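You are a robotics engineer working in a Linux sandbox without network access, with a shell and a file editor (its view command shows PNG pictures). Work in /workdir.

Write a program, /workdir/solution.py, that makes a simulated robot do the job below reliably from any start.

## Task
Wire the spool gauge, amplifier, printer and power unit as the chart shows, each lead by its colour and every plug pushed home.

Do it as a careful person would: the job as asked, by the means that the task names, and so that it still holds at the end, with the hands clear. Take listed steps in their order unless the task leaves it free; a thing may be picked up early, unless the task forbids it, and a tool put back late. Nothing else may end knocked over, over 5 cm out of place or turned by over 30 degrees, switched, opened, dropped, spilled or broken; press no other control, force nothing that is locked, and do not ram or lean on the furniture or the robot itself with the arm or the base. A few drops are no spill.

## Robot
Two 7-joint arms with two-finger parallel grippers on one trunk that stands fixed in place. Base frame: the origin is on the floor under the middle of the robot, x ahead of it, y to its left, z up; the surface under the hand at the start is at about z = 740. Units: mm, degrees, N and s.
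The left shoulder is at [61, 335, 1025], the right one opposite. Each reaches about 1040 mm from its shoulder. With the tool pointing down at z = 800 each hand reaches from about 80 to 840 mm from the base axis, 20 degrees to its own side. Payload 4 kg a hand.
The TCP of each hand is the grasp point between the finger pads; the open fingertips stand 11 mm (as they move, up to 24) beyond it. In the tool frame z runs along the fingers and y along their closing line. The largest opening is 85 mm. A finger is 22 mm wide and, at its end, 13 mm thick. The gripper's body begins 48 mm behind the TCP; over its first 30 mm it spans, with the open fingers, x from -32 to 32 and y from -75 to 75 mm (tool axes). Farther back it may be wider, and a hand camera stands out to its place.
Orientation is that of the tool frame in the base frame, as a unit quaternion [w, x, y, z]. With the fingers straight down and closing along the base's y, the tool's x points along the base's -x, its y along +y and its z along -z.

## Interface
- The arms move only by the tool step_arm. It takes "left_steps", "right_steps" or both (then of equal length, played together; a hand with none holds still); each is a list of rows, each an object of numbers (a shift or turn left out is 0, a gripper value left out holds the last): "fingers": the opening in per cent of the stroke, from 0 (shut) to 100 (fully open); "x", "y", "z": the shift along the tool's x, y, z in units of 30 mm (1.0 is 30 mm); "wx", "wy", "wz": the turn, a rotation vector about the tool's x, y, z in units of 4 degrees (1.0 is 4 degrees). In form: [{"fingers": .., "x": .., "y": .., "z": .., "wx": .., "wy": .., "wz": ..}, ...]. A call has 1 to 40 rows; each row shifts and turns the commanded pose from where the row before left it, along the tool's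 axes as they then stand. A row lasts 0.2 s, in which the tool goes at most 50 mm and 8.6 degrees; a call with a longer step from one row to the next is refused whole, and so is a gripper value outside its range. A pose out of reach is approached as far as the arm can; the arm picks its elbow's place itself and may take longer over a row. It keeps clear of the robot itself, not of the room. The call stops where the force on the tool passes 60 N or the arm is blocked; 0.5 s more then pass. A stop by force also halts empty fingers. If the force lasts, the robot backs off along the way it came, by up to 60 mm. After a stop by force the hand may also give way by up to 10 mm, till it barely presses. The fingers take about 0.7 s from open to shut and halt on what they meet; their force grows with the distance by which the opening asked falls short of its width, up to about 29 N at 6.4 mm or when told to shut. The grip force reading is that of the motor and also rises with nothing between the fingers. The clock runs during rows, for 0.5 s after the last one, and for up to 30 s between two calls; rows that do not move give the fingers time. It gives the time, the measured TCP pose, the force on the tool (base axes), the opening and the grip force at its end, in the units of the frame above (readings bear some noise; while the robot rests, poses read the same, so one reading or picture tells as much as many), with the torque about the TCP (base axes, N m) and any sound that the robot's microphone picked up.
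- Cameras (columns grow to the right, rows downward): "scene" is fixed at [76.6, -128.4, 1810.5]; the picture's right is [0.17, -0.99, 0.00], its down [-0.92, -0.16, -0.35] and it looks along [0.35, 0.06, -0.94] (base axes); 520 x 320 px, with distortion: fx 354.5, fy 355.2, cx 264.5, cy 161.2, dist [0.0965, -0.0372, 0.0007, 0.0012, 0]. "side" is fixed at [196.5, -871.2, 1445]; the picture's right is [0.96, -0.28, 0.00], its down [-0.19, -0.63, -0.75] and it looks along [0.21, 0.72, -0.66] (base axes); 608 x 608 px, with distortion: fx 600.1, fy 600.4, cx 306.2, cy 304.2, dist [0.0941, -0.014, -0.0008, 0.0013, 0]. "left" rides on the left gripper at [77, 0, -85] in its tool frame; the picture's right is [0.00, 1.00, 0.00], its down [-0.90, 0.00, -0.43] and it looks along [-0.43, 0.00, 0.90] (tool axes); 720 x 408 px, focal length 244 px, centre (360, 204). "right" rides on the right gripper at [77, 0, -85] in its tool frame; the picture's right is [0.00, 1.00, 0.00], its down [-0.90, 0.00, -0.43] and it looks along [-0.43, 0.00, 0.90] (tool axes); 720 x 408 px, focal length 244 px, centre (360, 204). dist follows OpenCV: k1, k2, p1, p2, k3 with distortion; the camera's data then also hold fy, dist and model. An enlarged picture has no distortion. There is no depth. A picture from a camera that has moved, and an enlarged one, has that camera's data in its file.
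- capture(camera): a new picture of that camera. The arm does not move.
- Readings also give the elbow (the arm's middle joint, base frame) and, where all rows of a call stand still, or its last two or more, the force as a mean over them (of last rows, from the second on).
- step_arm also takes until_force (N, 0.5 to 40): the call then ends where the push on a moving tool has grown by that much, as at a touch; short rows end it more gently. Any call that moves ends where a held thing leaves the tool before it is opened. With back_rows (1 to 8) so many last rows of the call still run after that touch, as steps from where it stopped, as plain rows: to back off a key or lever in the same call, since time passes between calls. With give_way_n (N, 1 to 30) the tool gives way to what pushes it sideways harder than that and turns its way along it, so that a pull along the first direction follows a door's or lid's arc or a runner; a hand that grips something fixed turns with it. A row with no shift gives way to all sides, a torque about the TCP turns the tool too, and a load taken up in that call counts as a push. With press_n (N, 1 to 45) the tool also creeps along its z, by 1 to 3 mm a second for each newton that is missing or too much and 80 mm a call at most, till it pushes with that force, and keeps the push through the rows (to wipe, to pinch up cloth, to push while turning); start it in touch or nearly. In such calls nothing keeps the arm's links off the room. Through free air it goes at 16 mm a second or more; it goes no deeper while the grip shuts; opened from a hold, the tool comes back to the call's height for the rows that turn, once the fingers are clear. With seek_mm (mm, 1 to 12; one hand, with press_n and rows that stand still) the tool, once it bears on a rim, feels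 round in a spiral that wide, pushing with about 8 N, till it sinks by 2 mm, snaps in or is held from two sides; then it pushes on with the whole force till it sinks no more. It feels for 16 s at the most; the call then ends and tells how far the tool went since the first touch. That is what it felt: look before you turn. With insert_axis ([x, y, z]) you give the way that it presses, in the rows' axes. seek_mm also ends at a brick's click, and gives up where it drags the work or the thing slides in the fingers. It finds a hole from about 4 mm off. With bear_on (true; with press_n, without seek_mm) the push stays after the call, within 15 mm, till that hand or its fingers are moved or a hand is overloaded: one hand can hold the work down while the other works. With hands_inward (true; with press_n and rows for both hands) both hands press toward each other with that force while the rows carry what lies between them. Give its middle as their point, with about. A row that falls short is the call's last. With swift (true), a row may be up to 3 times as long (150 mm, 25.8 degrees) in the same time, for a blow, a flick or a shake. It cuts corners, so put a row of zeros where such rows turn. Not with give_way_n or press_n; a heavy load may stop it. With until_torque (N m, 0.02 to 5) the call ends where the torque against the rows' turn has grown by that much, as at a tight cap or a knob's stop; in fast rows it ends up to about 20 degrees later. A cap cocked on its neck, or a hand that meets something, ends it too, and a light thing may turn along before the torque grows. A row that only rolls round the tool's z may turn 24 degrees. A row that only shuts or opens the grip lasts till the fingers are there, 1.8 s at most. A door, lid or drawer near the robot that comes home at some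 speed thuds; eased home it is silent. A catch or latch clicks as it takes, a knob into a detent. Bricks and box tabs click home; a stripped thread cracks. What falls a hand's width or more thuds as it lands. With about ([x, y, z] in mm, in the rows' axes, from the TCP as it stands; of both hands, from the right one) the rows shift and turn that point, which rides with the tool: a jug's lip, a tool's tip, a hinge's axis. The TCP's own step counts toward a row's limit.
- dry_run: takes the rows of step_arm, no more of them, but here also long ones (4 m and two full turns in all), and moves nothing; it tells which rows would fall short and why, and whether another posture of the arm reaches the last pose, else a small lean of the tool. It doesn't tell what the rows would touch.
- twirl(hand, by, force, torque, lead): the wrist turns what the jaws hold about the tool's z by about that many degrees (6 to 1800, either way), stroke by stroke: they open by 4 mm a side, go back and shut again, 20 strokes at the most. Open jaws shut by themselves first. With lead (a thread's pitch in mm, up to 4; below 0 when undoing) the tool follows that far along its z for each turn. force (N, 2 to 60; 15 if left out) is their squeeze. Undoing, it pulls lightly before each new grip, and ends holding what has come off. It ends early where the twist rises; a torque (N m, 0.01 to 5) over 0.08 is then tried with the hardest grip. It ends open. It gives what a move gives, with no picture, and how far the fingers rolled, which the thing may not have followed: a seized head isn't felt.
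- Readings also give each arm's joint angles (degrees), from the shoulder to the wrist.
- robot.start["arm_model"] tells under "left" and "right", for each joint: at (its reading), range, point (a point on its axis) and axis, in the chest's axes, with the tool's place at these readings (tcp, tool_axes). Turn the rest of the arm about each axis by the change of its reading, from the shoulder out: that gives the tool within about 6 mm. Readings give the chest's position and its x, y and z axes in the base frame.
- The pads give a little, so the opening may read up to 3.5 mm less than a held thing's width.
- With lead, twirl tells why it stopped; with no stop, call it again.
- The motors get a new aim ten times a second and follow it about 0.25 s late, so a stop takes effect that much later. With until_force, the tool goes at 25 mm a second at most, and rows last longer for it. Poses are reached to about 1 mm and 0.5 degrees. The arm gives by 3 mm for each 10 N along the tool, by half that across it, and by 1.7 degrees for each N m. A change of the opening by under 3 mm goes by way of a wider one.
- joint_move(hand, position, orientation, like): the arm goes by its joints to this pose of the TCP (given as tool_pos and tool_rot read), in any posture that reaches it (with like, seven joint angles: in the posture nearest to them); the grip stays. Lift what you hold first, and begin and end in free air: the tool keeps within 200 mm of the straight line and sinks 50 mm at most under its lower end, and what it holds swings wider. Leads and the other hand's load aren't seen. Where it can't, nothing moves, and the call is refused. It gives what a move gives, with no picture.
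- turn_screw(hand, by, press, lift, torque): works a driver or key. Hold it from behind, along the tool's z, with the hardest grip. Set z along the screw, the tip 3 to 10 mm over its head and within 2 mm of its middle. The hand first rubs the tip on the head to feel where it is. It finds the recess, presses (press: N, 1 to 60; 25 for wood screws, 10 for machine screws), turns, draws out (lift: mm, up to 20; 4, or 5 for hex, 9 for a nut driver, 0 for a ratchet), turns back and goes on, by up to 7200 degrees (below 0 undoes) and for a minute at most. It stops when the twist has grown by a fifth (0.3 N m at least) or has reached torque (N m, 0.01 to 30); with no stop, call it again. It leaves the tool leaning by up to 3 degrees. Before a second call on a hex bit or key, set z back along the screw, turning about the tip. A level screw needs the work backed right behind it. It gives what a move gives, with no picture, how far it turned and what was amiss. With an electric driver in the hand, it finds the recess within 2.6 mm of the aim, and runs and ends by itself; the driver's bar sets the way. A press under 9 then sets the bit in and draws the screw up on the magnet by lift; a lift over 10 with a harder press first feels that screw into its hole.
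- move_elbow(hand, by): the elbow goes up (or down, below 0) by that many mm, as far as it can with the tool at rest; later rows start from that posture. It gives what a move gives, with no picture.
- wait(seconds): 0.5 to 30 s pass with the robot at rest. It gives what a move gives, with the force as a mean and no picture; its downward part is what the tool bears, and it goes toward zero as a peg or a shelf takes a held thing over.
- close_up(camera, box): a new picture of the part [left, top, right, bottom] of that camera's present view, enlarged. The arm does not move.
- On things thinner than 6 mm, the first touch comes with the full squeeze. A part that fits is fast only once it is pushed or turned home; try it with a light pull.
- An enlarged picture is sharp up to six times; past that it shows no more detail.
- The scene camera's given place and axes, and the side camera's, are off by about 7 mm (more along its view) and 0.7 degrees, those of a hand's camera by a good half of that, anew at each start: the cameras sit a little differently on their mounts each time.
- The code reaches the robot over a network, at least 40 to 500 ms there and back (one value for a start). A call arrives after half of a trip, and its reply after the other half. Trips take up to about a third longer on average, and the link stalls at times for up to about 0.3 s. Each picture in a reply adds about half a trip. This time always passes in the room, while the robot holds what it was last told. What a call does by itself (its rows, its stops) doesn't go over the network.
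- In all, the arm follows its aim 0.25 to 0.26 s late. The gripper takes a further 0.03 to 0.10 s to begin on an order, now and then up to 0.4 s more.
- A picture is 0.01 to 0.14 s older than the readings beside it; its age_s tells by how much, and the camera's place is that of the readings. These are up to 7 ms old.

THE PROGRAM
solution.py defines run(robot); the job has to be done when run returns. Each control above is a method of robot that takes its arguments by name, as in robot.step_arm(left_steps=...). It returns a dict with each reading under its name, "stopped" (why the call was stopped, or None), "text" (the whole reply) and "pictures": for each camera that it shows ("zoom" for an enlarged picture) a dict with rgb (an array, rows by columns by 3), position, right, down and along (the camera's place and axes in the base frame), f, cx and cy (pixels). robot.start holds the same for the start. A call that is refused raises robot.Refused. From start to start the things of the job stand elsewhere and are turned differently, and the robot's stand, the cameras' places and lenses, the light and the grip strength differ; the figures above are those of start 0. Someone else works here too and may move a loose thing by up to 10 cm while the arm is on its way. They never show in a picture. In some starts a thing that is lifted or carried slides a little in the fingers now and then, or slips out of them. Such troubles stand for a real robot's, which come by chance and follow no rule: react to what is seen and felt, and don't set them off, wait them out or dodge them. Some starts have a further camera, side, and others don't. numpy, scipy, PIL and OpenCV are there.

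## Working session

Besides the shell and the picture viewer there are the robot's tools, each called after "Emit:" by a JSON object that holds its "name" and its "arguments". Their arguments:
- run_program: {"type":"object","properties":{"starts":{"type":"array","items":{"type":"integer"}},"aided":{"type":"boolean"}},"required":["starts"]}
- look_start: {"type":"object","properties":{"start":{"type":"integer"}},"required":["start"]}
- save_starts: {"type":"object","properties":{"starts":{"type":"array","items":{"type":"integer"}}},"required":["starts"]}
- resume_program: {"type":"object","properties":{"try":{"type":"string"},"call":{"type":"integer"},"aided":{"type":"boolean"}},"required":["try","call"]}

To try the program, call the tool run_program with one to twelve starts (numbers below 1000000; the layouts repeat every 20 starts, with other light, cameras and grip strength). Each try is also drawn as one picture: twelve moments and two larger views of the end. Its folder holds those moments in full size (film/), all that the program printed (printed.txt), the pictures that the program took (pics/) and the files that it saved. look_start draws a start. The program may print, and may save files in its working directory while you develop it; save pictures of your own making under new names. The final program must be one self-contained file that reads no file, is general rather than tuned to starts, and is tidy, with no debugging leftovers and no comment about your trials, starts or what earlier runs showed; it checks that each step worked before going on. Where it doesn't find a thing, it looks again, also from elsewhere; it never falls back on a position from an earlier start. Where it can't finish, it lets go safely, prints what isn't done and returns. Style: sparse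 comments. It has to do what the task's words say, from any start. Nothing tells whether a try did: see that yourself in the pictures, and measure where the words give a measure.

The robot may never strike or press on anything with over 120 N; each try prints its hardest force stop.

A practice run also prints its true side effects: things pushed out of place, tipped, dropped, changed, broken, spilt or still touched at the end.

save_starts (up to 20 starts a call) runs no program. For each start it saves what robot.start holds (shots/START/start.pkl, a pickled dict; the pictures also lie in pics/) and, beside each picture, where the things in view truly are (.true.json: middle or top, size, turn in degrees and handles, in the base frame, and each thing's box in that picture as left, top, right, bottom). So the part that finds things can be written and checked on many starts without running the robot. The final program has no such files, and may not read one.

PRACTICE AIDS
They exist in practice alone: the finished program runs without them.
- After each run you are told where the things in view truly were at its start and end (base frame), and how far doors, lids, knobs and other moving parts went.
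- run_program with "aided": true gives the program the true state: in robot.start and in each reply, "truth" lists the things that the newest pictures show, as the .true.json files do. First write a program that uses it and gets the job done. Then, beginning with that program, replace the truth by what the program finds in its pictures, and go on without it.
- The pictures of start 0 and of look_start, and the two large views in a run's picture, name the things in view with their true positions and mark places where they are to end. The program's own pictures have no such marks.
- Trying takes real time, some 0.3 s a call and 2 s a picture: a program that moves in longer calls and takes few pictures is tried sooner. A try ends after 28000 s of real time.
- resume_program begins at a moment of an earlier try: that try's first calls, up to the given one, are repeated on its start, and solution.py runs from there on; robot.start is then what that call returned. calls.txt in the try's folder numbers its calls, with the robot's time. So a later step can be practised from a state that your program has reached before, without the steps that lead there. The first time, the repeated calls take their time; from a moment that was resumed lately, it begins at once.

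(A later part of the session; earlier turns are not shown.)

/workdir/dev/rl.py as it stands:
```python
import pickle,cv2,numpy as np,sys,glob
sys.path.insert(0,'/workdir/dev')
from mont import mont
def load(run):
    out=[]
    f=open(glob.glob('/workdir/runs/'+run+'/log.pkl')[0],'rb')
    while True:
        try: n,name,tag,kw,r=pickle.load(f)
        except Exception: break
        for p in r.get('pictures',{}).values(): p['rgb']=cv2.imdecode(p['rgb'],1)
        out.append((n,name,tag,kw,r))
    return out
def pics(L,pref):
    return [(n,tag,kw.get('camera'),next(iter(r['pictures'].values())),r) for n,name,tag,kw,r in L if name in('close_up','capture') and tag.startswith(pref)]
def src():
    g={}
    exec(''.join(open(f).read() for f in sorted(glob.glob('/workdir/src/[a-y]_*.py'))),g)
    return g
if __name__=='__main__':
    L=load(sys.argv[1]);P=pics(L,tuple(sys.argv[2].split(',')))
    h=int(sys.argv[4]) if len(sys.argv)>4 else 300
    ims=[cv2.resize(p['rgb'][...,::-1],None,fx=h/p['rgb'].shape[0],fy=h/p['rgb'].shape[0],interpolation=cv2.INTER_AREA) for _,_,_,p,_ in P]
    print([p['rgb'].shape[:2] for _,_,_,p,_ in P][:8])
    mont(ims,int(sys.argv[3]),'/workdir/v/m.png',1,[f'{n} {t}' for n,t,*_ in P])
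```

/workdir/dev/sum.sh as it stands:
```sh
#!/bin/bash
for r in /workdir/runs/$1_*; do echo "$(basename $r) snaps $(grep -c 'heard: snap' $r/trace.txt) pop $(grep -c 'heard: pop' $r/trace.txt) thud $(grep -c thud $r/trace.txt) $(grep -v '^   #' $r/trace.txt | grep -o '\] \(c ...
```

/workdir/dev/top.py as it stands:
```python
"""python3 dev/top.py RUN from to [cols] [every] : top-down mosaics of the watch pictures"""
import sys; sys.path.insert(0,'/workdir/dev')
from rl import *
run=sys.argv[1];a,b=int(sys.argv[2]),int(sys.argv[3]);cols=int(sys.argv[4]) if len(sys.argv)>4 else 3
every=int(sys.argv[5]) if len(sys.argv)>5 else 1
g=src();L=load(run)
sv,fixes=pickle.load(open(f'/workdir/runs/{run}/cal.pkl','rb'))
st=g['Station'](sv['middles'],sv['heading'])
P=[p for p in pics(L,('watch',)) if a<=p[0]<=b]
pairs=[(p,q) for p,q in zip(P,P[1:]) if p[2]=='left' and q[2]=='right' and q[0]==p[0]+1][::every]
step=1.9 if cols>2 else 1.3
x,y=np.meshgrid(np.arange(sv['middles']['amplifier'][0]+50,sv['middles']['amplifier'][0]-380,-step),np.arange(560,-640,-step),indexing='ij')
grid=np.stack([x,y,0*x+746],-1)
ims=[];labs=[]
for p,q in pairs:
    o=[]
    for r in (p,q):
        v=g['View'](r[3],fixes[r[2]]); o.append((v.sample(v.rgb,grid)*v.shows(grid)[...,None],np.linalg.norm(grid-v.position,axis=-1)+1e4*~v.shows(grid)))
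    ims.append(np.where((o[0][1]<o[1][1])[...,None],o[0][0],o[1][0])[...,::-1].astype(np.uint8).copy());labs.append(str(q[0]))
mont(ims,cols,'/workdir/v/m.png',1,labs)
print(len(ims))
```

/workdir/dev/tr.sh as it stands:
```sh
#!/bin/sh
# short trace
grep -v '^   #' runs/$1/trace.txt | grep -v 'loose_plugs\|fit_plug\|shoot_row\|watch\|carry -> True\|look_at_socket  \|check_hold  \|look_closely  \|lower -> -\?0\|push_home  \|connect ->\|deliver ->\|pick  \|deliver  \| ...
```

Emit:
{"name": "run_program", "arguments": {"starts": [60,61,63,65,67,68,69,70,71,73,74,75], "aided": true}}

```text
start 60: the program ran to its end; ended at 952 s after 536 calls; force stops 0; side effects: none; picture: runs/011_start60/film.png
truly, at the start (base frame, mm): red lead middle [497.0, 36.0, 743.0]; red plug middle [491.0, 310.0, 747.0], turned 2.0 degrees; red plug middle [470.0, -236.0, 747.0], turned 165.0 degrees; yellow lead middle [326.0, -37.0, 743.0]; yellow plug middle [339.0, 237.0, 747.0], turned -2.0 degrees; yellow plug middle [318.0, -312.0, 747.0], turned 178.0 degrees; green lead middle [416.0, 35.0, 743.0]; green plug middle [417.0, 309.0, 747.0], turned -1.0 degrees; green plug middle [405.0, -240.0, 747.0], turned 176.0 degrees; blue lead middle [295.0, -218.0, 743.0]; blue plug middle [280.0, 56.0, 747.0], turned 2.0 degrees; blue plug middle [304.0, -493.0, 747.0], turned -178.0 degrees; white lead middle [493.0, -313.0, 743.0]; white plug middle [534.0, -84.0, 746.0], turned -9.0 degrees; white plug middle [450.0, -542.0, 746.0], turned 170.0 degrees; black lead middle [407.0, -114.0, 744.0]
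truly, at the end (base frame, mm): red lead middle [445.0, 103.0, 758.0]; red plug middle [574.0, 247.0, 781.0], turned -89.0 degrees; red plug middle [574.0, -33.0, 781.0], turned -91.0 degrees; yellow lead middle [454.0, 31.0, 764.0]; yellow plug middle [574.0, 199.0, 781.0], turned -91.0 degrees; yellow plug middle [574.0, -129.0, 781.0], turned -89.0 degrees; green lead middle [433.0, 90.0, 758.0]; green plug middle [574.0, 151.0, 780.0], turned -90.0 degrees; green plug middle [574.0, 15.0, 781.0], turned -90.0 degrees; blue lead middle [437.0, -4.0, 758.0]; blue plug middle [574.0, 103.0, 781.0], turned -89.0 degrees; blue plug middle [574.0, -81.0, 780.0], turned -90.0 degrees; white lead middle [466.0, -275.0, 756.0]; white plug middle [573.0, -176.0, 780.0], turned -91.0 degrees; white plug middle [573.0, -335.0, 781.0], turned -90.0 degrees; black lead middle [469.0, -319.0, 764.0]

start 61: the program ran to its end; ended at 746 s after 423 calls; force stops 0; side effects: none; picture: runs/011_start61/film.png
truly, at the start (base frame, mm): red lead middle [537.0, -16.0, 743.0]; red plug middle [551.0, 258.0, 747.0], turned -4.0 degrees; red plug middle [517.0, -290.0, 747.0], turned 177.0 degrees; yellow lead middle [407.0, 97.0, 743.0]; yellow plug middle [397.0, 371.0, 747.0], turned 3.0 degrees; yellow plug middle [423.0, -177.0, 747.0], turned -177.0 degrees; green lead middle [490.0, 92.0, 744.0]; green plug middle [446.0, 362.0, 747.0], turned 9.0 degrees; green plug middle [564.0, -169.0, 748.0], turned -157.0 degrees; blue lead middle [300.0, -221.0, 743.0]; blue plug middle [305.0, 53.0, 747.0], turned -2.0 degrees; blue plug middle [290.0, -495.0, 747.0], turned 178.0 degrees; white lead middle [361.0, -161.0, 743.0]; white plug middle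 [356.0, 73.0, 746.0], turned 1.0 degrees; white plug middle [366.0, -394.0, 746.0], turned -179.0 degrees; black lead middle [545.0, -328.0, 743.0]
truly, at the end (base frame, mm): red lead middle [446.0, 103.0, 756.0]; red plug middle [574.0, 247.0, 781.0], turned -89.0 degrees; red plug middle [574.0, -33.0, 781.0], turned -91.0 degrees; yellow lead middle [455.0, 32.0, 761.0]; yellow plug middle [574.0, 199.0, 781.0], turned -91.0 degrees; yellow plug middle [574.0, -129.0, 781.0], turned -89.0 degrees; green lead middle [434.0, 88.0, 757.0]; green plug middle [574.0, 151.0, 781.0], turned -89.0 degrees; green plug middle [574.0, 15.0, 780.0], turned -90.0 degrees; blue lead middle [435.0, 3.0, 760.0]; blue plug middle [574.0, 103.0, 781.0], turned -89.0 degrees; blue plug middle [574.0, -81.0, 781.0], turned -91.0 degrees; white lead middle [454.0, -260.0, 761.0]; white plug middle [573.0, -177.0, 781.0], turned -90.0 degrees; white plug middle [573.0, -335.0, 781.0], turned -90.0 degrees; black lead middle [463.0, -344.0, 760.0]

start 63: the program ran to its end; ended at 790 s after 388 calls; force stops 0; side effects: none; picture: runs/011_start63/film.png
truly, at the start (base frame, mm): red lead middle [587.0, -135.0, 743.0]; red plug middle [608.0, 139.0, 747.0], turned -5.0 degrees; red plug middle [563.0, -408.0, 747.0], turned 175.0 degrees; yellow lead middle [374.0, -13.0, 743.0]; yellow plug middle [360.0, 261.0, 747.0], turned 3.0 degrees; yellow plug middle [376.0, -288.0, 747.0], turned 178.0 degrees; green lead middle [528.0, 29.0, 743.0]; green plug middle [468.0, 296.0, 747.0], turned 12.0 degrees; green plug middle [585.0, -240.0, 748.0], turned -165.0 degrees; blue lead middle [430.0, -213.0, 744.0]; blue plug middle [491.0, 50.0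, 747.0], turned -2.0 degrees; blue plug middle [350.0, -474.0, 747.0], turned 165.0 degrees; white lead middle [442.0, -223.0, 743.0]; white plug middle [430.0, 7.0, 746.0], turned -12.0 degrees; white plug middle [439.0, -455.0, 746.0], turned 174.0 degrees; black lead middle [541.0, -292.0, 744.0]
truly, at the end (base frame, mm): red lead middle [499.0, 39.0, 759.0]; red plug middle [624.0, 197.0, 781.0], turned -89.0 degrees; red plug middle [624.0, -83.0, 781.0], turned -91.0 degrees; yellow lead middle [503.0, -19.0, 764.0]; yellow plug middle [624.0, 149.0, 781.0], turned -88.0 degrees; yellow plug middle [624.0, -179.0, 781.0], turned -91.0 degrees; green lead middle [484.0, 38.0, 758.0]; green plug middle [624.0, 101.0, 781.0], turned -90.0 degrees; green plug middle [624.0, -35.0, 781.0], turned -89.0 degrees; blue lead middle [487.0, -30.0, 758.0]; blue plug middle [624.0, 53.0, 781.0], turned -89.0 degrees; blue plug middle [624.0, -131.0, 781.0], turned -91.0 degrees; white lead middle [505.0, -310.0, 761.0]; white plug middle [623.0, -227.0, 780.0], turned -90.0 degrees; white plug middle [623.0, -385.0, 781.0], turned -90.0 degrees; black lead middle [512.0, -394.0, 760.0]

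start 65: the program ran to its end; ended at 816 s after 419 calls; force stops 0; side effects: none; picture: runs/011_start65/film.png
truly, at the start (base frame, mm): red lead middle [544.0, 88.0, 744.0]; red plug middle [586.0, 359.0, 747.0], turned -9.0 degrees; red plug middle [493.0, -181.0, 748.0], turned 174.0 degrees; yellow lead middle [298.0, 10.0, 743.0]; yellow plug middle [291.0, 283.0, 747.0], turned 2.0 degrees; yellow plug middle [322.0, -261.0, 747.0], turned -171.0 degrees; green lead middle [513.0, 92.0, 743.0]; green plug middle [459.0, 361.0, 747.0], turned 11.0 degrees; green plug middle [562.0, -178.0, 747.0], turned -169.0 degrees; blue lead middle [313.0, -223.0, 743.0]; blue plug middle [291.0, 46.0, 747.0], turned 17.0 degrees; blue plug middle [314.0, -496.0, 747.0], turned -178.0 degrees; white lead middle [380.0, -255.0, 743.0]; white plug middle [370.0, -22.0, 746.0], turned 2.0 degrees; white plug middle [389.0, -489.0, 746.0], turned -178.0 degrees; black lead middle [504.0, -128.0, 743.0]
truly, at the end (base frame, mm): red lead middle [452.0, 90.0, 756.0]; red plug middle [574.0, 247.0, 780.0], turned -89.0 degrees; red plug middle [574.0, -33.0, 781.0], turned -91.0 degrees; yellow lead middle [454.0, 31.0, 762.0]; yellow plug middle [574.0, 199.0, 781.0], turned -89.0 degrees; yellow plug middle [574.0, -129.0, 781.0], turned -89.0 degrees; green lead middle [439.0, 56.0, 757.0]; green plug middle [574.0, 151.0, 780.0], turned -89.0 degrees; green plug middle [574.0, 15.0, 781.0], turned -91.0 degrees; blue lead middle [445.0, -8.0, 759.0]; blue plug middle [574.0, 103.0, 781.0], turned -84.0 degrees; blue plug middle [574.0, -81.0, 780.0], turned 90.0 degrees; white lead middle [454.0, -260.0, 761.0]; white plug middle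 [573.0, -177.0, 781.0], turned -90.0 degrees; white plug middle [573.0, -335.0, 780.0], turned -90.0 degrees; black lead middle [463.0, -344.0, 760.0]

start 67: the program ran to its end; ended at 708 s after 416 calls; force stops 0; side effects: none; picture: runs/011_start67/film.png
truly, at the start (base frame, mm): red lead middle [493.0, -160.0, 743.0]; red plug middle [488.0, 114.0, 747.0], turned 0.0 degrees; red plug middle [492.0, -435.0, 747.0], turned -180.0 degrees; yellow lead middle [279.0, -12.0, 743.0]; yellow plug middle [289.0, 262.0, 747.0], turned -2.0 degrees; yellow plug middle [274.0, -287.0, 747.0], turned 178.0 degrees; green lead middle [440.0, -88.0, 744.0]; green plug middle [463.0, 185.0, 747.0], turned -6.0 degrees; green plug middle [400.0, -360.0, 747.0], turned 171.0 degrees; blue lead middle [304.0, -226.0, 743.0]; blue plug middle [326.0, 48.0, 747.0], turned -5.0 degrees; blue plug middle [277.0, -499.0, 747.0], turned 175.0 degrees; white lead middle [423.0, -196.0, 743.0]; white plug middle [412.0, 37.0, 746.0], turned 3.0 degrees; white plug middle [437.0, -429.0, 746.0], turned 177.0 degrees; black lead middle [354.0, -277.0, 743.0]
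truly, at the end (base frame, mm): red lead middle [395.0, 57.0, 760.0]; red plug middle [524.0, 197.0, 781.0], turned -89.0 degrees; red plug middle [524.0, -83.0, 781.0], turned -91.0 degrees; yellow lead middle [404.0, -19.0, 765.0]; yellow plug middle [524.0, 149.0, 781.0], turned -91.0 degrees; yellow plug middle [524.0, -179.0, 781.0], turned -89.0 degrees; green lead middle [387.0, 10.0, 758.0]; green plug middle [524.0, 101.0, 781.0], turned -86.0 degrees; green plug middle [524.0, -35.0, 781.0], turned -91.0 degrees; blue lead middle [386.0, -28.0, 760.0]; blue plug middle [524.0, 53.0, 781.0], turned -89.0 degrees; blue plug middle [524.0, -131.0, 781.0], turned -91.0 degrees; white lead middle [407.0, -320.0, 760.0]; white plug middle [523.0, -227.0, 780.0], turned -90.0 degrees; white plug middle [523.0, -385.0, 781.0], turned -90.0 degrees; black lead middle [411.0, -393.0, 763.0]

start 68: the program ran to its end; ended at 753 s after 387 calls; force stops 0; side effects: none; picture: runs/011_start68/film.png
truly, at the start (base frame, mm): red lead middle [485.0, 71.0, 744.0]; red plug middle [462.0, 344.0, 747.0], turned 5.0 degrees; red plug middle [504.0, -202.0, 747.0], turned -173.0 degrees; yellow lead middle [335.0, 171.0, 743.0]; yellow plug middle [355.0, 445.0, 747.0], turned -4.0 degrees; yellow plug middle [320.0, -103.0, 747.0], turned 176.0 degrees; green lead middle [512.0, -5.0, 744.0]; green plug middle [547.0, 266.0, 747.0], turned -7.0 degrees; green plug middle [475.0, -277.0, 747.0], turned 174.0 degrees; blue lead middle [291.0, -40.0, 743.0]; blue plug middle [301.0, 234.0, 747.0], turned -3.0 degrees; blue plug middle [276.0, -315.0, 747.0], turned 177.0 degrees; white lead middle [391.0, -109.0, 743.0]; white plug middle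 [384.0, 124.0, 746.0], turned 2.0 degrees; white plug middle [399.0, -342.0, 746.0], turned -178.0 degrees; black lead middle [507.0, -88.0, 744.0]
truly, at the end (base frame, mm): red lead middle [454.0, 179.0, 759.0]; red plug middle [574.0, 347.0, 781.0], turned -91.0 degrees; red plug middle [574.0, 67.0, 780.0], turned -89.0 degrees; yellow lead middle [455.0, 137.0, 761.0]; yellow plug middle [574.0, 299.0, 780.0], turned -90.0 degrees; yellow plug middle [574.0, -29.0, 781.0], turned -90.0 degrees; green lead middle [436.0, 189.0, 755.0]; green plug middle [574.0, 251.0, 781.0], turned -89.0 degrees; green plug middle [574.0, 115.0, 780.0], turned -90.0 degrees; blue lead middle [445.0, 146.0, 758.0]; blue plug middle [574.0, 203.0, 780.0], turned -90.0 degrees; blue plug middle [574.0, 19.0, 781.0], turned -91.0 degrees; white lead middle [454.0, -160.0, 761.0]; white plug middle [573.0, -77.0, 781.0], turned -90.0 degrees; white plug middle [573.0, -235.0, 781.0], turned -90.0 degrees; black lead middle [462.0, -243.0, 760.0]

start 69: the program ran to its end; ended at 712 s after 382 calls; force stops 0; side effects: none; picture: runs/011_start69/film.png
truly, at the start (base frame, mm): red lead middle [531.0, -15.0, 743.0]; red plug middle [550.0, 258.0, 747.0], turned -4.0 degrees; red plug middle [509.0, -289.0, 747.0], turned 176.0 degrees; yellow lead middle [357.0, 174.0, 743.0]; yellow plug middle [380.0, 448.0, 747.0], turned -5.0 degrees; yellow plug middle [340.0, -100.0, 747.0], turned 176.0 degrees; green lead middle [483.0, 164.0, 743.0]; green plug middle [403.0, 416.0, 747.0], turned 29.0 degrees; green plug middle [460.0, -102.0, 747.0], turned 161.0 degrees; blue lead middle [311.0, -28.0, 743.0]; blue plug middle [284.0, 245.0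, 747.0], turned 5.0 degrees; blue plug middle [332.0, -302.0, 747.0], turned -175.0 degrees; white lead middle [392.0, -37.0, 743.0]; white plug middle [383.0, 196.0, 746.0], turned 2.0 degrees; white plug middle [401.0, -271.0, 746.0], turned -178.0 degrees; black lead middle [548.0, -144.0, 743.0]
truly, at the end (base frame, mm): red lead middle [445.0, 205.0, 756.0]; red plug middle [574.0, 347.0, 780.0], turned -89.0 degrees; red plug middle [574.0, 67.0, 780.0], turned -90.0 degrees; yellow lead middle [455.0, 131.0, 761.0]; yellow plug middle [574.0, 299.0, 781.0], turned -91.0 degrees; yellow plug middle [574.0, -29.0, 780.0], turned -90.0 degrees; green lead middle [434.0, 192.0, 757.0]; green plug middle [574.0, 251.0, 780.0], turned -90.0 degrees; green plug middle [574.0, 115.0, 780.0], turned -90.0 degrees; blue lead middle [435.0, 102.0, 758.0]; blue plug middle [574.0, 203.0, 780.0], turned -90.0 degrees; blue plug middle [574.0, 19.0, 780.0], turned -90.0 degrees; white lead middle [454.0, -160.0, 761.0]; white plug middle [573.0, -77.0, 780.0], turned -90.0 degrees; white plug middle [573.0, -235.0, 781.0], turned -90.0 degrees; black lead middle [463.0, -244.0, 759.0]

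start 70: the program ran to its end; ended at 787 s after 401 calls; force stops 0; side effects: none; picture: runs/011_start70/film.png
truly, at the start (base frame, mm): red lead middle [468.0, -19.0, 743.0]; red plug middle [459.0, 255.0, 747.0], turned 3.0 degrees; red plug middle [432.0, -289.0, 747.0], turned 162.0 degrees; yellow lead middle [311.0, -100.0, 743.0]; yellow plug middle [298.0, 174.0, 747.0], turned 4.0 degrees; yellow plug middle [322.0, -375.0, 747.0], turned -180.0 degrees; green lead middle [402.0, -109.0, 743.0]; green plug middle [415.0, 165.0, 747.0], turned -3.0 degrees; green plug middle [384.0, -383.0, 747.0], turned 177.0 degrees; blue lead middle [348.0, -249.0, 743.0]; blue plug middle [376.0, 24.0, 747.0], turned -6.0 degrees; blue plug middle [315.0, -522.0, 747.0], turned 177.0 degrees; white lead middle [400.0, -399.0, 743.0]; white plug middle [419.0, -166.0, 746.0], turned -5.0 degrees; white plug middle [380.0, -631.0, 746.0], turned 175.0 degrees; black lead middle [510.0, -186.0, 743.0]
truly, at the end (base frame, mm): red lead middle [446.0, 47.0, 757.0]; red plug middle [574.0, 197.0, 781.0], turned -89.0 degrees; red plug middle [574.0, -83.0, 781.0], turned -91.0 degrees; yellow lead middle [454.0, -19.0, 762.0]; yellow plug middle [574.0, 149.0, 781.0], turned -91.0 degrees; yellow plug middle [574.0, -179.0, 780.0], turned -89.0 degrees; green lead middle [435.0, 42.0, 758.0]; green plug middle [574.0, 101.0, 780.0], turned -90.0 degrees; green plug middle [574.0, -35.0, 781.0], turned -90.0 degrees; blue lead middle [435.0, -46.0, 759.0]; blue plug middle [574.0, 53.0, 780.0], turned -90.0 degrees; blue plug middle [574.0, -131.0, 781.0], turned -91.0 degrees; white lead middle [455.0, -310.0, 761.0]; white plug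 middle [573.0, -227.0, 781.0], turned -90.0 degrees; white plug middle [573.0, -385.0, 781.0], turned -90.0 degrees; black lead middle [463.0, -394.0, 760.0]

start 71: the program ran to its end; ended at 693 s after 397 calls; force stops 0; side effects: none; picture: runs/011_start71/film.png
truly, at the start (base frame, mm): red lead middle [632.0, -172.0, 743.0]; red plug middle [631.0, 103.0, 747.0], turned 0.0 degrees; red plug middle [629.0, -446.0, 747.0], turned 180.0 degrees; yellow lead middle [552.0, 65.0, 743.0]; yellow plug middle [504.0, 335.0, 747.0], turned 6.0 degrees; yellow plug middle [602.0, -205.0, 747.0], turned -170.0 degrees; green lead middle [528.0, -83.0, 744.0]; green plug middle [569.0, 188.0, 747.0], turned -10.0 degrees; green plug middle [490.0, -355.0, 747.0], turned 173.0 degrees; blue lead middle [395.0, -148.0, 743.0]; blue plug middle [396.0, 126.0, 747.0], turned -1.0 degrees; blue plug middle [390.0, -423.0, 747.0], turned 179.0 degrees; white lead middle [504.0, -384.0, 743.0]; white plug middle [464.0, -154.0, 746.0], turned 10.0 degrees; white plug middle [544.0, -614.0, 746.0], turned -170.0 degrees; black lead middle [566.0, -337.0, 743.0]
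truly, at the end (base frame, mm): red lead middle [551.0, 67.0, 759.0]; red plug middle [674.0, 197.0, 781.0], turned -84.0 degrees; red plug middle [674.0, -83.0, 781.0], turned -94.0 degrees; yellow lead middle [555.0, -12.0, 758.0]; yellow plug middle [674.0, 149.0, 781.0], turned -91.0 degrees; yellow plug middle [674.0, -179.0, 781.0], turned -89.0 degrees; green lead middle [532.0, 35.0, 759.0]; green plug middle [673.0, 101.0, 781.0], turned -90.0 degrees; green plug middle [674.0, -35.0, 781.0], turned -91.0 degrees; blue lead middle [535.0, -48.0, 760.0]; blue plug middle [674.0, 53.0, 781.0], turned -89.0 degrees; blue plug middle [674.0, -131.0, 781.0], turned -91.0 degrees; white lead middle [555.0, -311.0, 761.0]; white plug middle [673.0, -226.0, 781.0], turned -90.0 degrees; white plug middle [673.0, -385.0, 781.0], turned -89.0 degrees; black lead middle [563.0, -394.0, 760.0]

start 73: the program ran to its end; ended at 656 s after 365 calls; force stops 0; side effects: none; picture: runs/011_start73/film.png
truly, at the start (base frame, mm): red lead middle [584.0, 76.0, 743.0]; red plug middle [583.0, 350.0, 747.0], turned 0.0 degrees; red plug middle [579.0, -199.0, 747.0], turned 180.0 degrees; yellow lead middle [350.0, -52.0, 743.0]; yellow plug middle [326.0, 221.0, 747.0], turned 5.0 degrees; yellow plug middle [379.0, -325.0, 747.0], turned -175.0 degrees; green lead middle [497.0, -104.0, 744.0]; green plug middle [455.0, 165.0, 747.0], turned 9.0 degrees; green plug middle [532.0, -375.0, 747.0], turned -173.0 degrees; blue lead middle [335.0, -217.0, 743.0]; blue plug middle [324.0, 57.0, 747.0], turned 2.0 degrees; blue plug middle [341.0, -492.0, 747.0], turned -178.0 degrees; white lead middle [438.0, -198.0, 743.0]; white plug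 middle [427.0, 35.0, 746.0], turned 3.0 degrees; white plug middle [448.0, -431.0, 746.0], turned -177.0 degrees; black lead middle [494.0, -233.0, 744.0]
truly, at the end (base frame, mm): red lead middle [495.0, 102.0, 756.0]; red plug middle [624.0, 247.0, 780.0], turned -90.0 degrees; red plug middle [624.0, -33.0, 780.0], turned -90.0 degrees; yellow lead middle [504.0, 32.0, 763.0]; yellow plug middle [624.0, 199.0, 781.0], turned -91.0 degrees; yellow plug middle [625.0, -129.0, 780.0], turned -90.0 degrees; green lead middle [483.0, 80.0, 757.0]; green plug middle [624.0, 151.0, 781.0], turned -89.0 degrees; green plug middle [624.0, 15.0, 780.0], turned -90.0 degrees; blue lead middle [486.0, 18.0, 757.0]; blue plug middle [624.0, 103.0, 780.0], turned -90.0 degrees; blue plug middle [625.0, -81.0, 780.0], turned -90.0 degrees; white lead middle [504.0, -260.0, 761.0]; white plug middle [623.0, -177.0, 781.0], turned -90.0 degrees; white plug middle [623.0, -335.0, 781.0], turned -90.0 degrees; black lead middle [512.0, -344.0, 760.0]

start 74: the program ran to its end; ended at 780 s after 472 calls; force stops 0; side effects: none; picture: runs/011_start74/film.png
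truly, at the start (base frame, mm): red lead middle [551.0, -23.0, 744.0]; red plug middle [518.0, 250.0, 747.0], turned 5.0 degrees; red plug middle [622.0, -283.0, 748.0], turned -149.0 degrees; yellow lead middle [425.0, -94.0, 743.0]; yellow plug middle [494.0, 172.0, 747.0], turned -14.0 degrees; yellow plug middle [361.0, -361.0, 748.0], turned 170.0 degrees; green lead middle [426.0, -208.0, 743.0]; green plug middle [486.0, 60.0, 747.0], turned -13.0 degrees; green plug middle [352.0, -473.0, 747.0], turned 165.0 degrees; blue lead middle [381.0, -400.0, 744.0]; blue plug middle [335.0, -130.0, 747.0], turned 9.0 degrees; blue plug middle [423.0, -672.0, 747.0], turned -170.0 degrees; white lead middle [544.0, -392.0, 743.0]; white plug middle [536.0, -159.0, 746.0], turned 5.0 degrees; white plug middle [542.0, -625.0, 746.0], turned 180.0 degrees; black lead middle [528.0, -366.0, 744.0]
truly, at the end (base frame, mm): red lead middle [496.0, -5.0, 756.0]; red plug middle [624.0, 147.0, 781.0], turned -89.0 degrees; red plug middle [623.0, -133.0, 779.0], turned -89.0 degrees; yellow lead middle [514.0, -59.0, 760.0]; yellow plug middle [624.0, 99.0, 781.0], turned 96.0 degrees; yellow plug middle [624.0, -229.0, 780.0], turned 90.0 degrees; green lead middle [482.0, -22.0, 759.0]; green plug middle [624.0, 51.0, 780.0], turned -90.0 degrees; green plug middle [624.0, -85.0, 780.0], turned -90.0 degrees; blue lead middle [498.0, -60.0, 760.0]; blue plug middle [624.0, 3.0, 781.0], turned -94.0 degrees; blue plug middle [624.0, -181.0, 781.0], turned -87.0 degrees; white lead middle [505.0, -363.0, 761.0]; white plug middle [623.0, -277.0, 781.0], turned -90.0 degrees; white plug middle [623.0, -435.0, 781.0], turned -90.0 degrees; black lead middle [512.0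, -447.0, 761.0]

start 75: the program ran to its end; ended at 901 s after 424 calls; force stops 0; side effects: none; picture: runs/011_start75/film.png
truly, at the start (base frame, mm): red lead middle [496.0, 31.0, 743.0]; red plug middle [509.0, 305.0, 747.0], turned -3.0 degrees; red plug middle [478.0, -243.0, 747.0], turned 177.0 degrees; yellow lead middle [301.0, -54.0, 743.0]; yellow plug middle [297.0, 221.0, 747.0], turned 1.0 degrees; yellow plug middle [310.0, -328.0, 747.0], turned -179.0 degrees; green lead middle [434.0, 96.0, 743.0]; green plug middle [444.0, 370.0, 747.0], turned -3.0 degrees; green plug middle [419.0, -178.0, 747.0], turned 177.0 degrees; blue lead middle [346.0, -162.0, 743.0]; blue plug middle [376.0, 109.0, 747.0], turned 3.0 degrees; blue plug middle [312.0, -433.0, 747.0], turned 175.0 degrees; white lead middle [336.0, -272.0, 744.0]; white plug middle [312.0, -43.0, 749.0], turned 18.0 degrees; white plug middle [320.0, -504.0, 746.0], turned 172.0 degrees; black lead middle [499.0, -161.0, 743.0]
truly, at the end (base frame, mm): red lead middle [445.0, 108.0, 757.0]; red plug middle [574.0, 247.0, 781.0], turned -89.0 degrees; red plug middle [573.0, -33.0, 781.0], turned -91.0 degrees; yellow lead middle [454.0, 30.0, 762.0]; yellow plug middle [574.0, 199.0, 781.0], turned -89.0 degrees; yellow plug middle [574.0, -129.0, 781.0], turned -89.0 degrees; green lead middle [435.0, 103.0, 758.0]; green plug middle [574.0, 151.0, 781.0], turned -89.0 degrees; green plug middle [574.0, 15.0, 781.0], turned -91.0 degrees; blue lead middle [435.0, 8.0, 758.0]; blue plug middle [574.0, 103.0, 781.0], turned -89.0 degrees; blue plug middle [574.0, -81.0, 781.0], turned -91.0 degrees; white lead middle [455.0, -260.0, 761.0];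 white plug middle [573.0, -177.0, 781.0], turned -90.0 degrees; white plug middle [573.0, -335.0, 781.0], turned -90.0 degrees; black lead middle [462.0, -344.0, 760.0]
```

```bash
cd /workdir; cp -r src old/src11; dev/sum.sh 011; grep -h 'draw_out <.*> <' runs/011_*/trace.txt | cut -c1-140; grep -c 'draw_out <.*> <' runs/011_*/trace.txt; cat runs/011_*/printed.txt | head; grep -H 'stopped\|touch' runs/011_*/trace.txt | grep -c . ; python3 dev/top.py 011_start60 30 330 3 1
```

```text
011_start60 snaps 14 pop 2 thud 0 check_hold=14 connect=17 draw_out=6 fetch_lost_end=3 inspect_all=2 push_home=14 rake=4 reseat=2 tow=10  536 951.5
011_start61 snaps 12 pop 0 thud 0 check_hold=12 connect=14 draw_out=8 inspect_all=1 push_home=12 rake=1 tow=2  423 746.1
011_start63 snaps 12 pop 0 thud 0 check_hold=12 connect=12 draw_out=7 inspect_all=1 push_home=12 rake=1 tow=1  388 789.6
011_start65 snaps 12 pop 0 thud 0 check_hold=12 connect=14 draw_out=7 inspect_all=1 push_home=12 set_aside=1 tow=3  419 816.0
011_start67 snaps 12 pop 0 thud 0 check_hold=12 connect=12 draw_out=9 inspect_all=1 push_home=12 rake=1 tow=1  416 707.8
011_start68 snaps 12 pop 0 thud 0 check_hold=12 connect=12 draw_out=8 inspect_all=1 push_home=12 rake=1 tow=2  387 752.9
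011_start69 snaps 12 pop 0 thud 0 check_hold=12 connect=12 draw_out=7 inspect_all=1 push_home=12 rake=2 tow=2  382 711.7
011_start70 snaps 12 pop 0 thud 0 check_hold=12 connect=14 draw_out=6 inspect_all=1 push_home=12 tow=2  401 786.5
011_start71 snaps 12 pop 0 thud 0 check_hold=12 connect=14 draw_out=7 inspect_all=1 push_home=12 rake=1 tow=2  397 693.1
011_start73 snaps 12 pop 0 thud 0 check_hold=12 connect=12 draw_out=5 inspect_all=1 push_home=12  365 655.5
011_start74 snaps 12 pop 0 thud 0 check_hold=12 connect=21 draw_out=5 inspect_all=1 push_home=12 set_aside=1 tow=6  472 779.9
011_start75 snaps 12 pop 0 thud 0 check_hold=13 connect=12 draw_out=8 inspect_all=1 push_home=13  424 900.7
runs/011_start60/trace.txt:0
runs/011_start61/trace.txt:0
runs/011_start63/trace.txt:0
runs/011_start65/trace.txt:0
runs/011_start67/trace.txt:0
runs/011_start68/trace.txt:0
runs/011_start69/trace.txt:0
runs/011_start70/trace.txt:0
runs/011_start71/trace.txt:0
runs/011_start73/trace.txt:0
runs/011_start74/trace.txt:0
runs/011_start75/trace.txt:0
183
22
```

View /workdir/v/m.png

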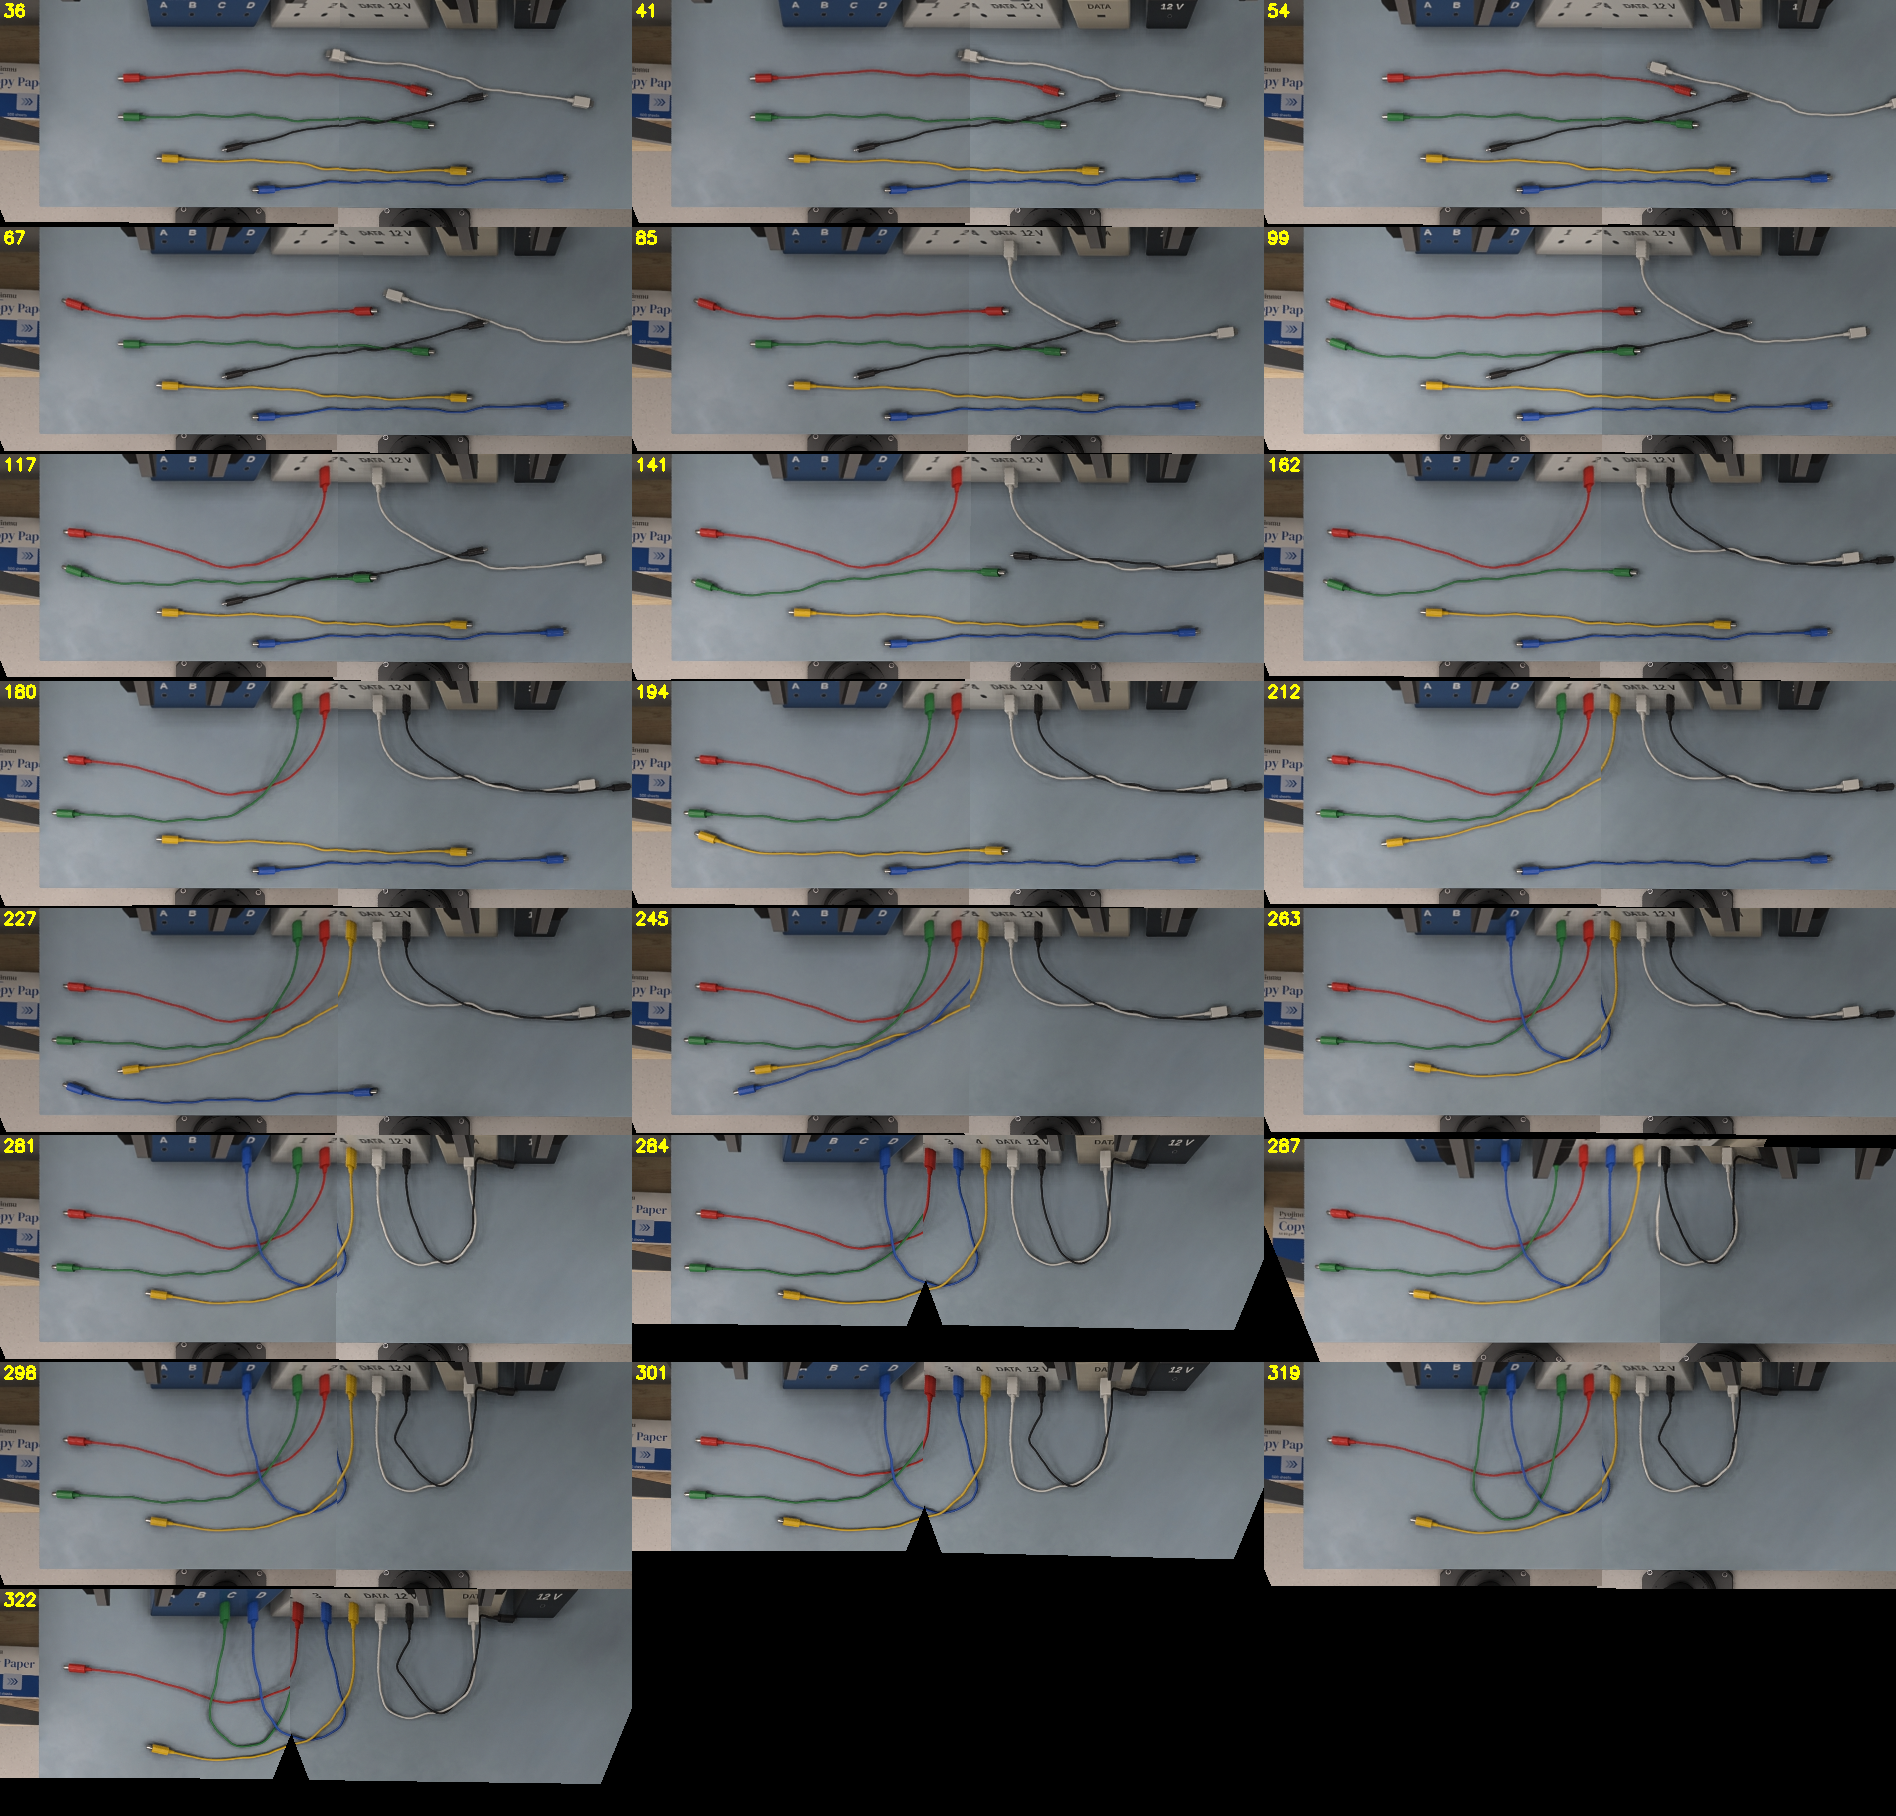

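```bash
cd /workdir && grep -c 'draw_out  *<.*> <' runs/011_*/trace.txt | tr '\n' ' '; dev/tr.sh 011_start60 | awk '/\[281/{f=1} f' | grep -v 'look_at_socket\|check_hold\|finger_lift -> [04]' | cut -c1-110 | head -120; python3 dev/top.py 011_start60 340 540 4 2
```

```text
runs/011_start60/trace.txt:1 runs/011_start61/trace.txt:1 runs/011_start63/trace.txt:1 runs/011_start65/trace.txt:2 runs/011_start67/trace.txt:1 runs/011_start68/trace.txt:0 runs/011_start69/trace.txt:3 runs/011_start70/trace.txt:0 runs/011_start71/trace.txt:0 runs/011_start73/trace.txt:1 runs/011_start74/trace.txt:0 runs/011_start75/trace.txt:2 8
```

View /workdir/v/m.png

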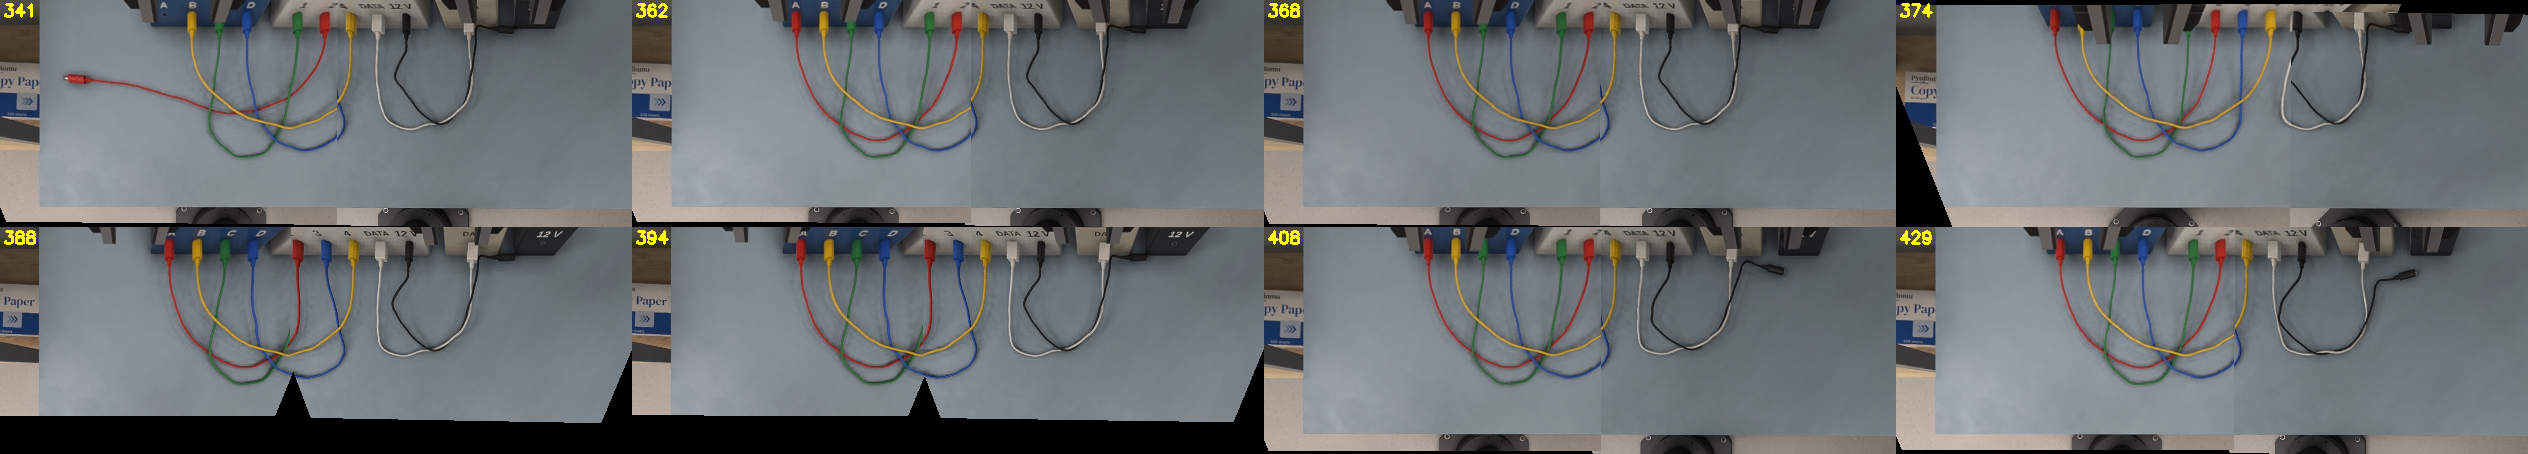

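```bash
cd /workdir && dev/tr.sh 011_start60 | sed -n '/\[26[0-9] /,$p' | grep -v 'check_hold\|finger_lift -> [04]' | cut -c1-115 | awk '!/look_at_socket/ || /black|white/'
```

```text
. [263 501s] connect <white [ 442. -554.8 746.2] h-85 s1.05> (printer DATA)
.. look_closely -> (<white [ 443.9 -553.2 746. ] h-83 p1.8 s0.88> )
... lower -> 1.1
.. pick -> <r hold [-4.1 0. 24.3] lt7.8>
... look_at_socket -> <white [ 573. -334.7 780.3] h0 p-1.3 s0.89>
. [287 553s] fetch_lost_end black
.. [287 553s] tow black array(39, 3)
... may_back_up -> True
.. tow -> True
. [301 576s] connect <green [388.9 439.3 747.7] h90 s1.01> (gauge C)
.. look_closely -> (<green [388.1 433.8 747.9] h87 p1.2 s1.03> )
.. pick -> <l hold [-4. 0. 19.3] lt8.0>
. [322 610s] connect <yellow [336. 257.5 747.7] h80 s1.04> (gauge B)
.. look_closely -> (<yellow [336.2 256.6 747.7] h78 p1.5 s1.03> )
.. pick -> <l hold [-4.4 0. 20.1] lt8.2>
. [344 645s] connect <red [490.1 414.6 747.7] h85 s1.05> (gauge A)
.. look_closely -> (<red [489. 412.3 748. ] h85 p1.2 s1.04> )
.. pick -> <l hold [-2.7 0. 18.9] lt8.2>
. [365 678s] connect <black [ 582.6 -403.1 746.8] h-90 s0.53> (power unit 12 V)
.. [365 678s] shift_lead <black [ 582.6 -403.1 746.8] h-90 s0.53> None
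... [365 678s] tow black array(11, 3) 400
... tow -> False
... [365 678s] rake array(11, 3)
... rake -> False
... [365 678s] tow black array(11, 3)
... tow -> False
. [374 688s] fetch_lost_end black
.. [374 688s] tow black array(39, 3)
... may_back_up -> True
.. tow -> True
. [388 711s] connect <black [ 582.6 -403.1 746.8] h-90 s0.75> (power unit 12 V)
.. [388 711s] shift_lead <black [ 582.6 -403.1 746.8] h-90 s0.75> None
... [388 711s] tow black array(12, 3) 400
... tow -> False
... [388 711s] rake array(12, 3)
... rake -> False
... [388 711s] tow black array(12, 3)
... tow -> False
. [397 721s] fetch_lost_end black
.. [397 721s] tow black array(39, 3)
... may_back_up -> True
.. tow -> True
. [408 741s] connect <black [ 558.6 -413.6 746.8] h-105 s0.76> (power unit 12 V)
.. [408 741s] shift_lead <black [ 558.6 -413.6 746.8] h-105 s0.76> None
... [408 741s] tow black array(22, 3) 400
... tow -> False
... [408 741s] rake array(30, 3)
.... lower -> 4.8
... rake -> True
. [419 758s] connect <black [ 549.1 -408.6 746.8] h-75 s0.82> (power unit 12 V)
.. [419 758s] shift_lead <black [ 549.1 -408.6 746.8] h-75 s0.82> None
... [419 758s] tow black array(22, 3) 400
.... may_back_up -> True
.... lower -> 10.4
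... tow -> True
. [429 772s] connect <black [ 549.8 -411.3 746.8] h-75 s0.86> (power unit 12 V)
.. [429 772s] shift_lead <black [ 549.8 -411.3 746.8] h-75 s0.86> None
... [429 772s] tow black array(22, 3) 400
... tow -> False
... [429 772s] rake array(30, 3)
.... lower -> 1.8
... rake -> True
. [440 790s] connect <black [ 471.8 -418.6 746.8] h-135 s0.78> (power unit 12 V)
.. look_closely -> (<black [ 470.7 -416. 746.8] h-137 p0.4 s0.88> )
.. pick -> <r hold [-4.2 0. 19.4] lt7.8>
... look_at_socket -> <black [ 574.2 -454. 780.4] h-1 p-0.1 s0.91>
. [455 820s] inspect_all 
.. look_at_socket -> <black [ 574.1 -454.2 780.4] h-1 s0.92>
.. look_at_socket -> <white [ 570.8 -333.1 780.2] h-4 p-0.2 s0.84>
.. [471 845s] reseat right <white [ 570.8 -333.1 780.2] h-4 p-0.2 s0.84> (printer DATA)
.... look_at_socket -> <white [ 574.1 -334.4 780.4] h-1 p-0.8 s0.86>
.. look_at_socket -> <black [ 570.5 -224. 780.4] h-1 p0.4 s1.14>
.. [487 879s] reseat right <black [ 570.5 -224. 780.4] h-1 p0.4 s1.14> (amplifier 12 V)
.... look_at_socket -> <black [ 574.1 -224.6 780.4] h-0 p0.2 s1.17>
.. look_at_socket -> <white [ 573.6 -176.2 780.4] h-2 p-0.3 s0.86>
. inspect_all -> False
. [509 910s] inspect_all 
.. look_at_socket -> <black [ 574.1 -454.3 780.4] h-1 p0.2 s0.92>
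.. look_at_socket -> <white [ 574.3 -334.5 780.3] h-0 p-0.8 s0.86>
.. look_at_socket -> <black [ 574.3 -224.6 780.4] h-0 p0.2 s1.16>
.. look_at_socket -> <white [ 573.7 -176. 780.4] h-2 p-0.4 s0.87>
. inspect_all -> True
end 536 951.5 cpu 73.834563622
```

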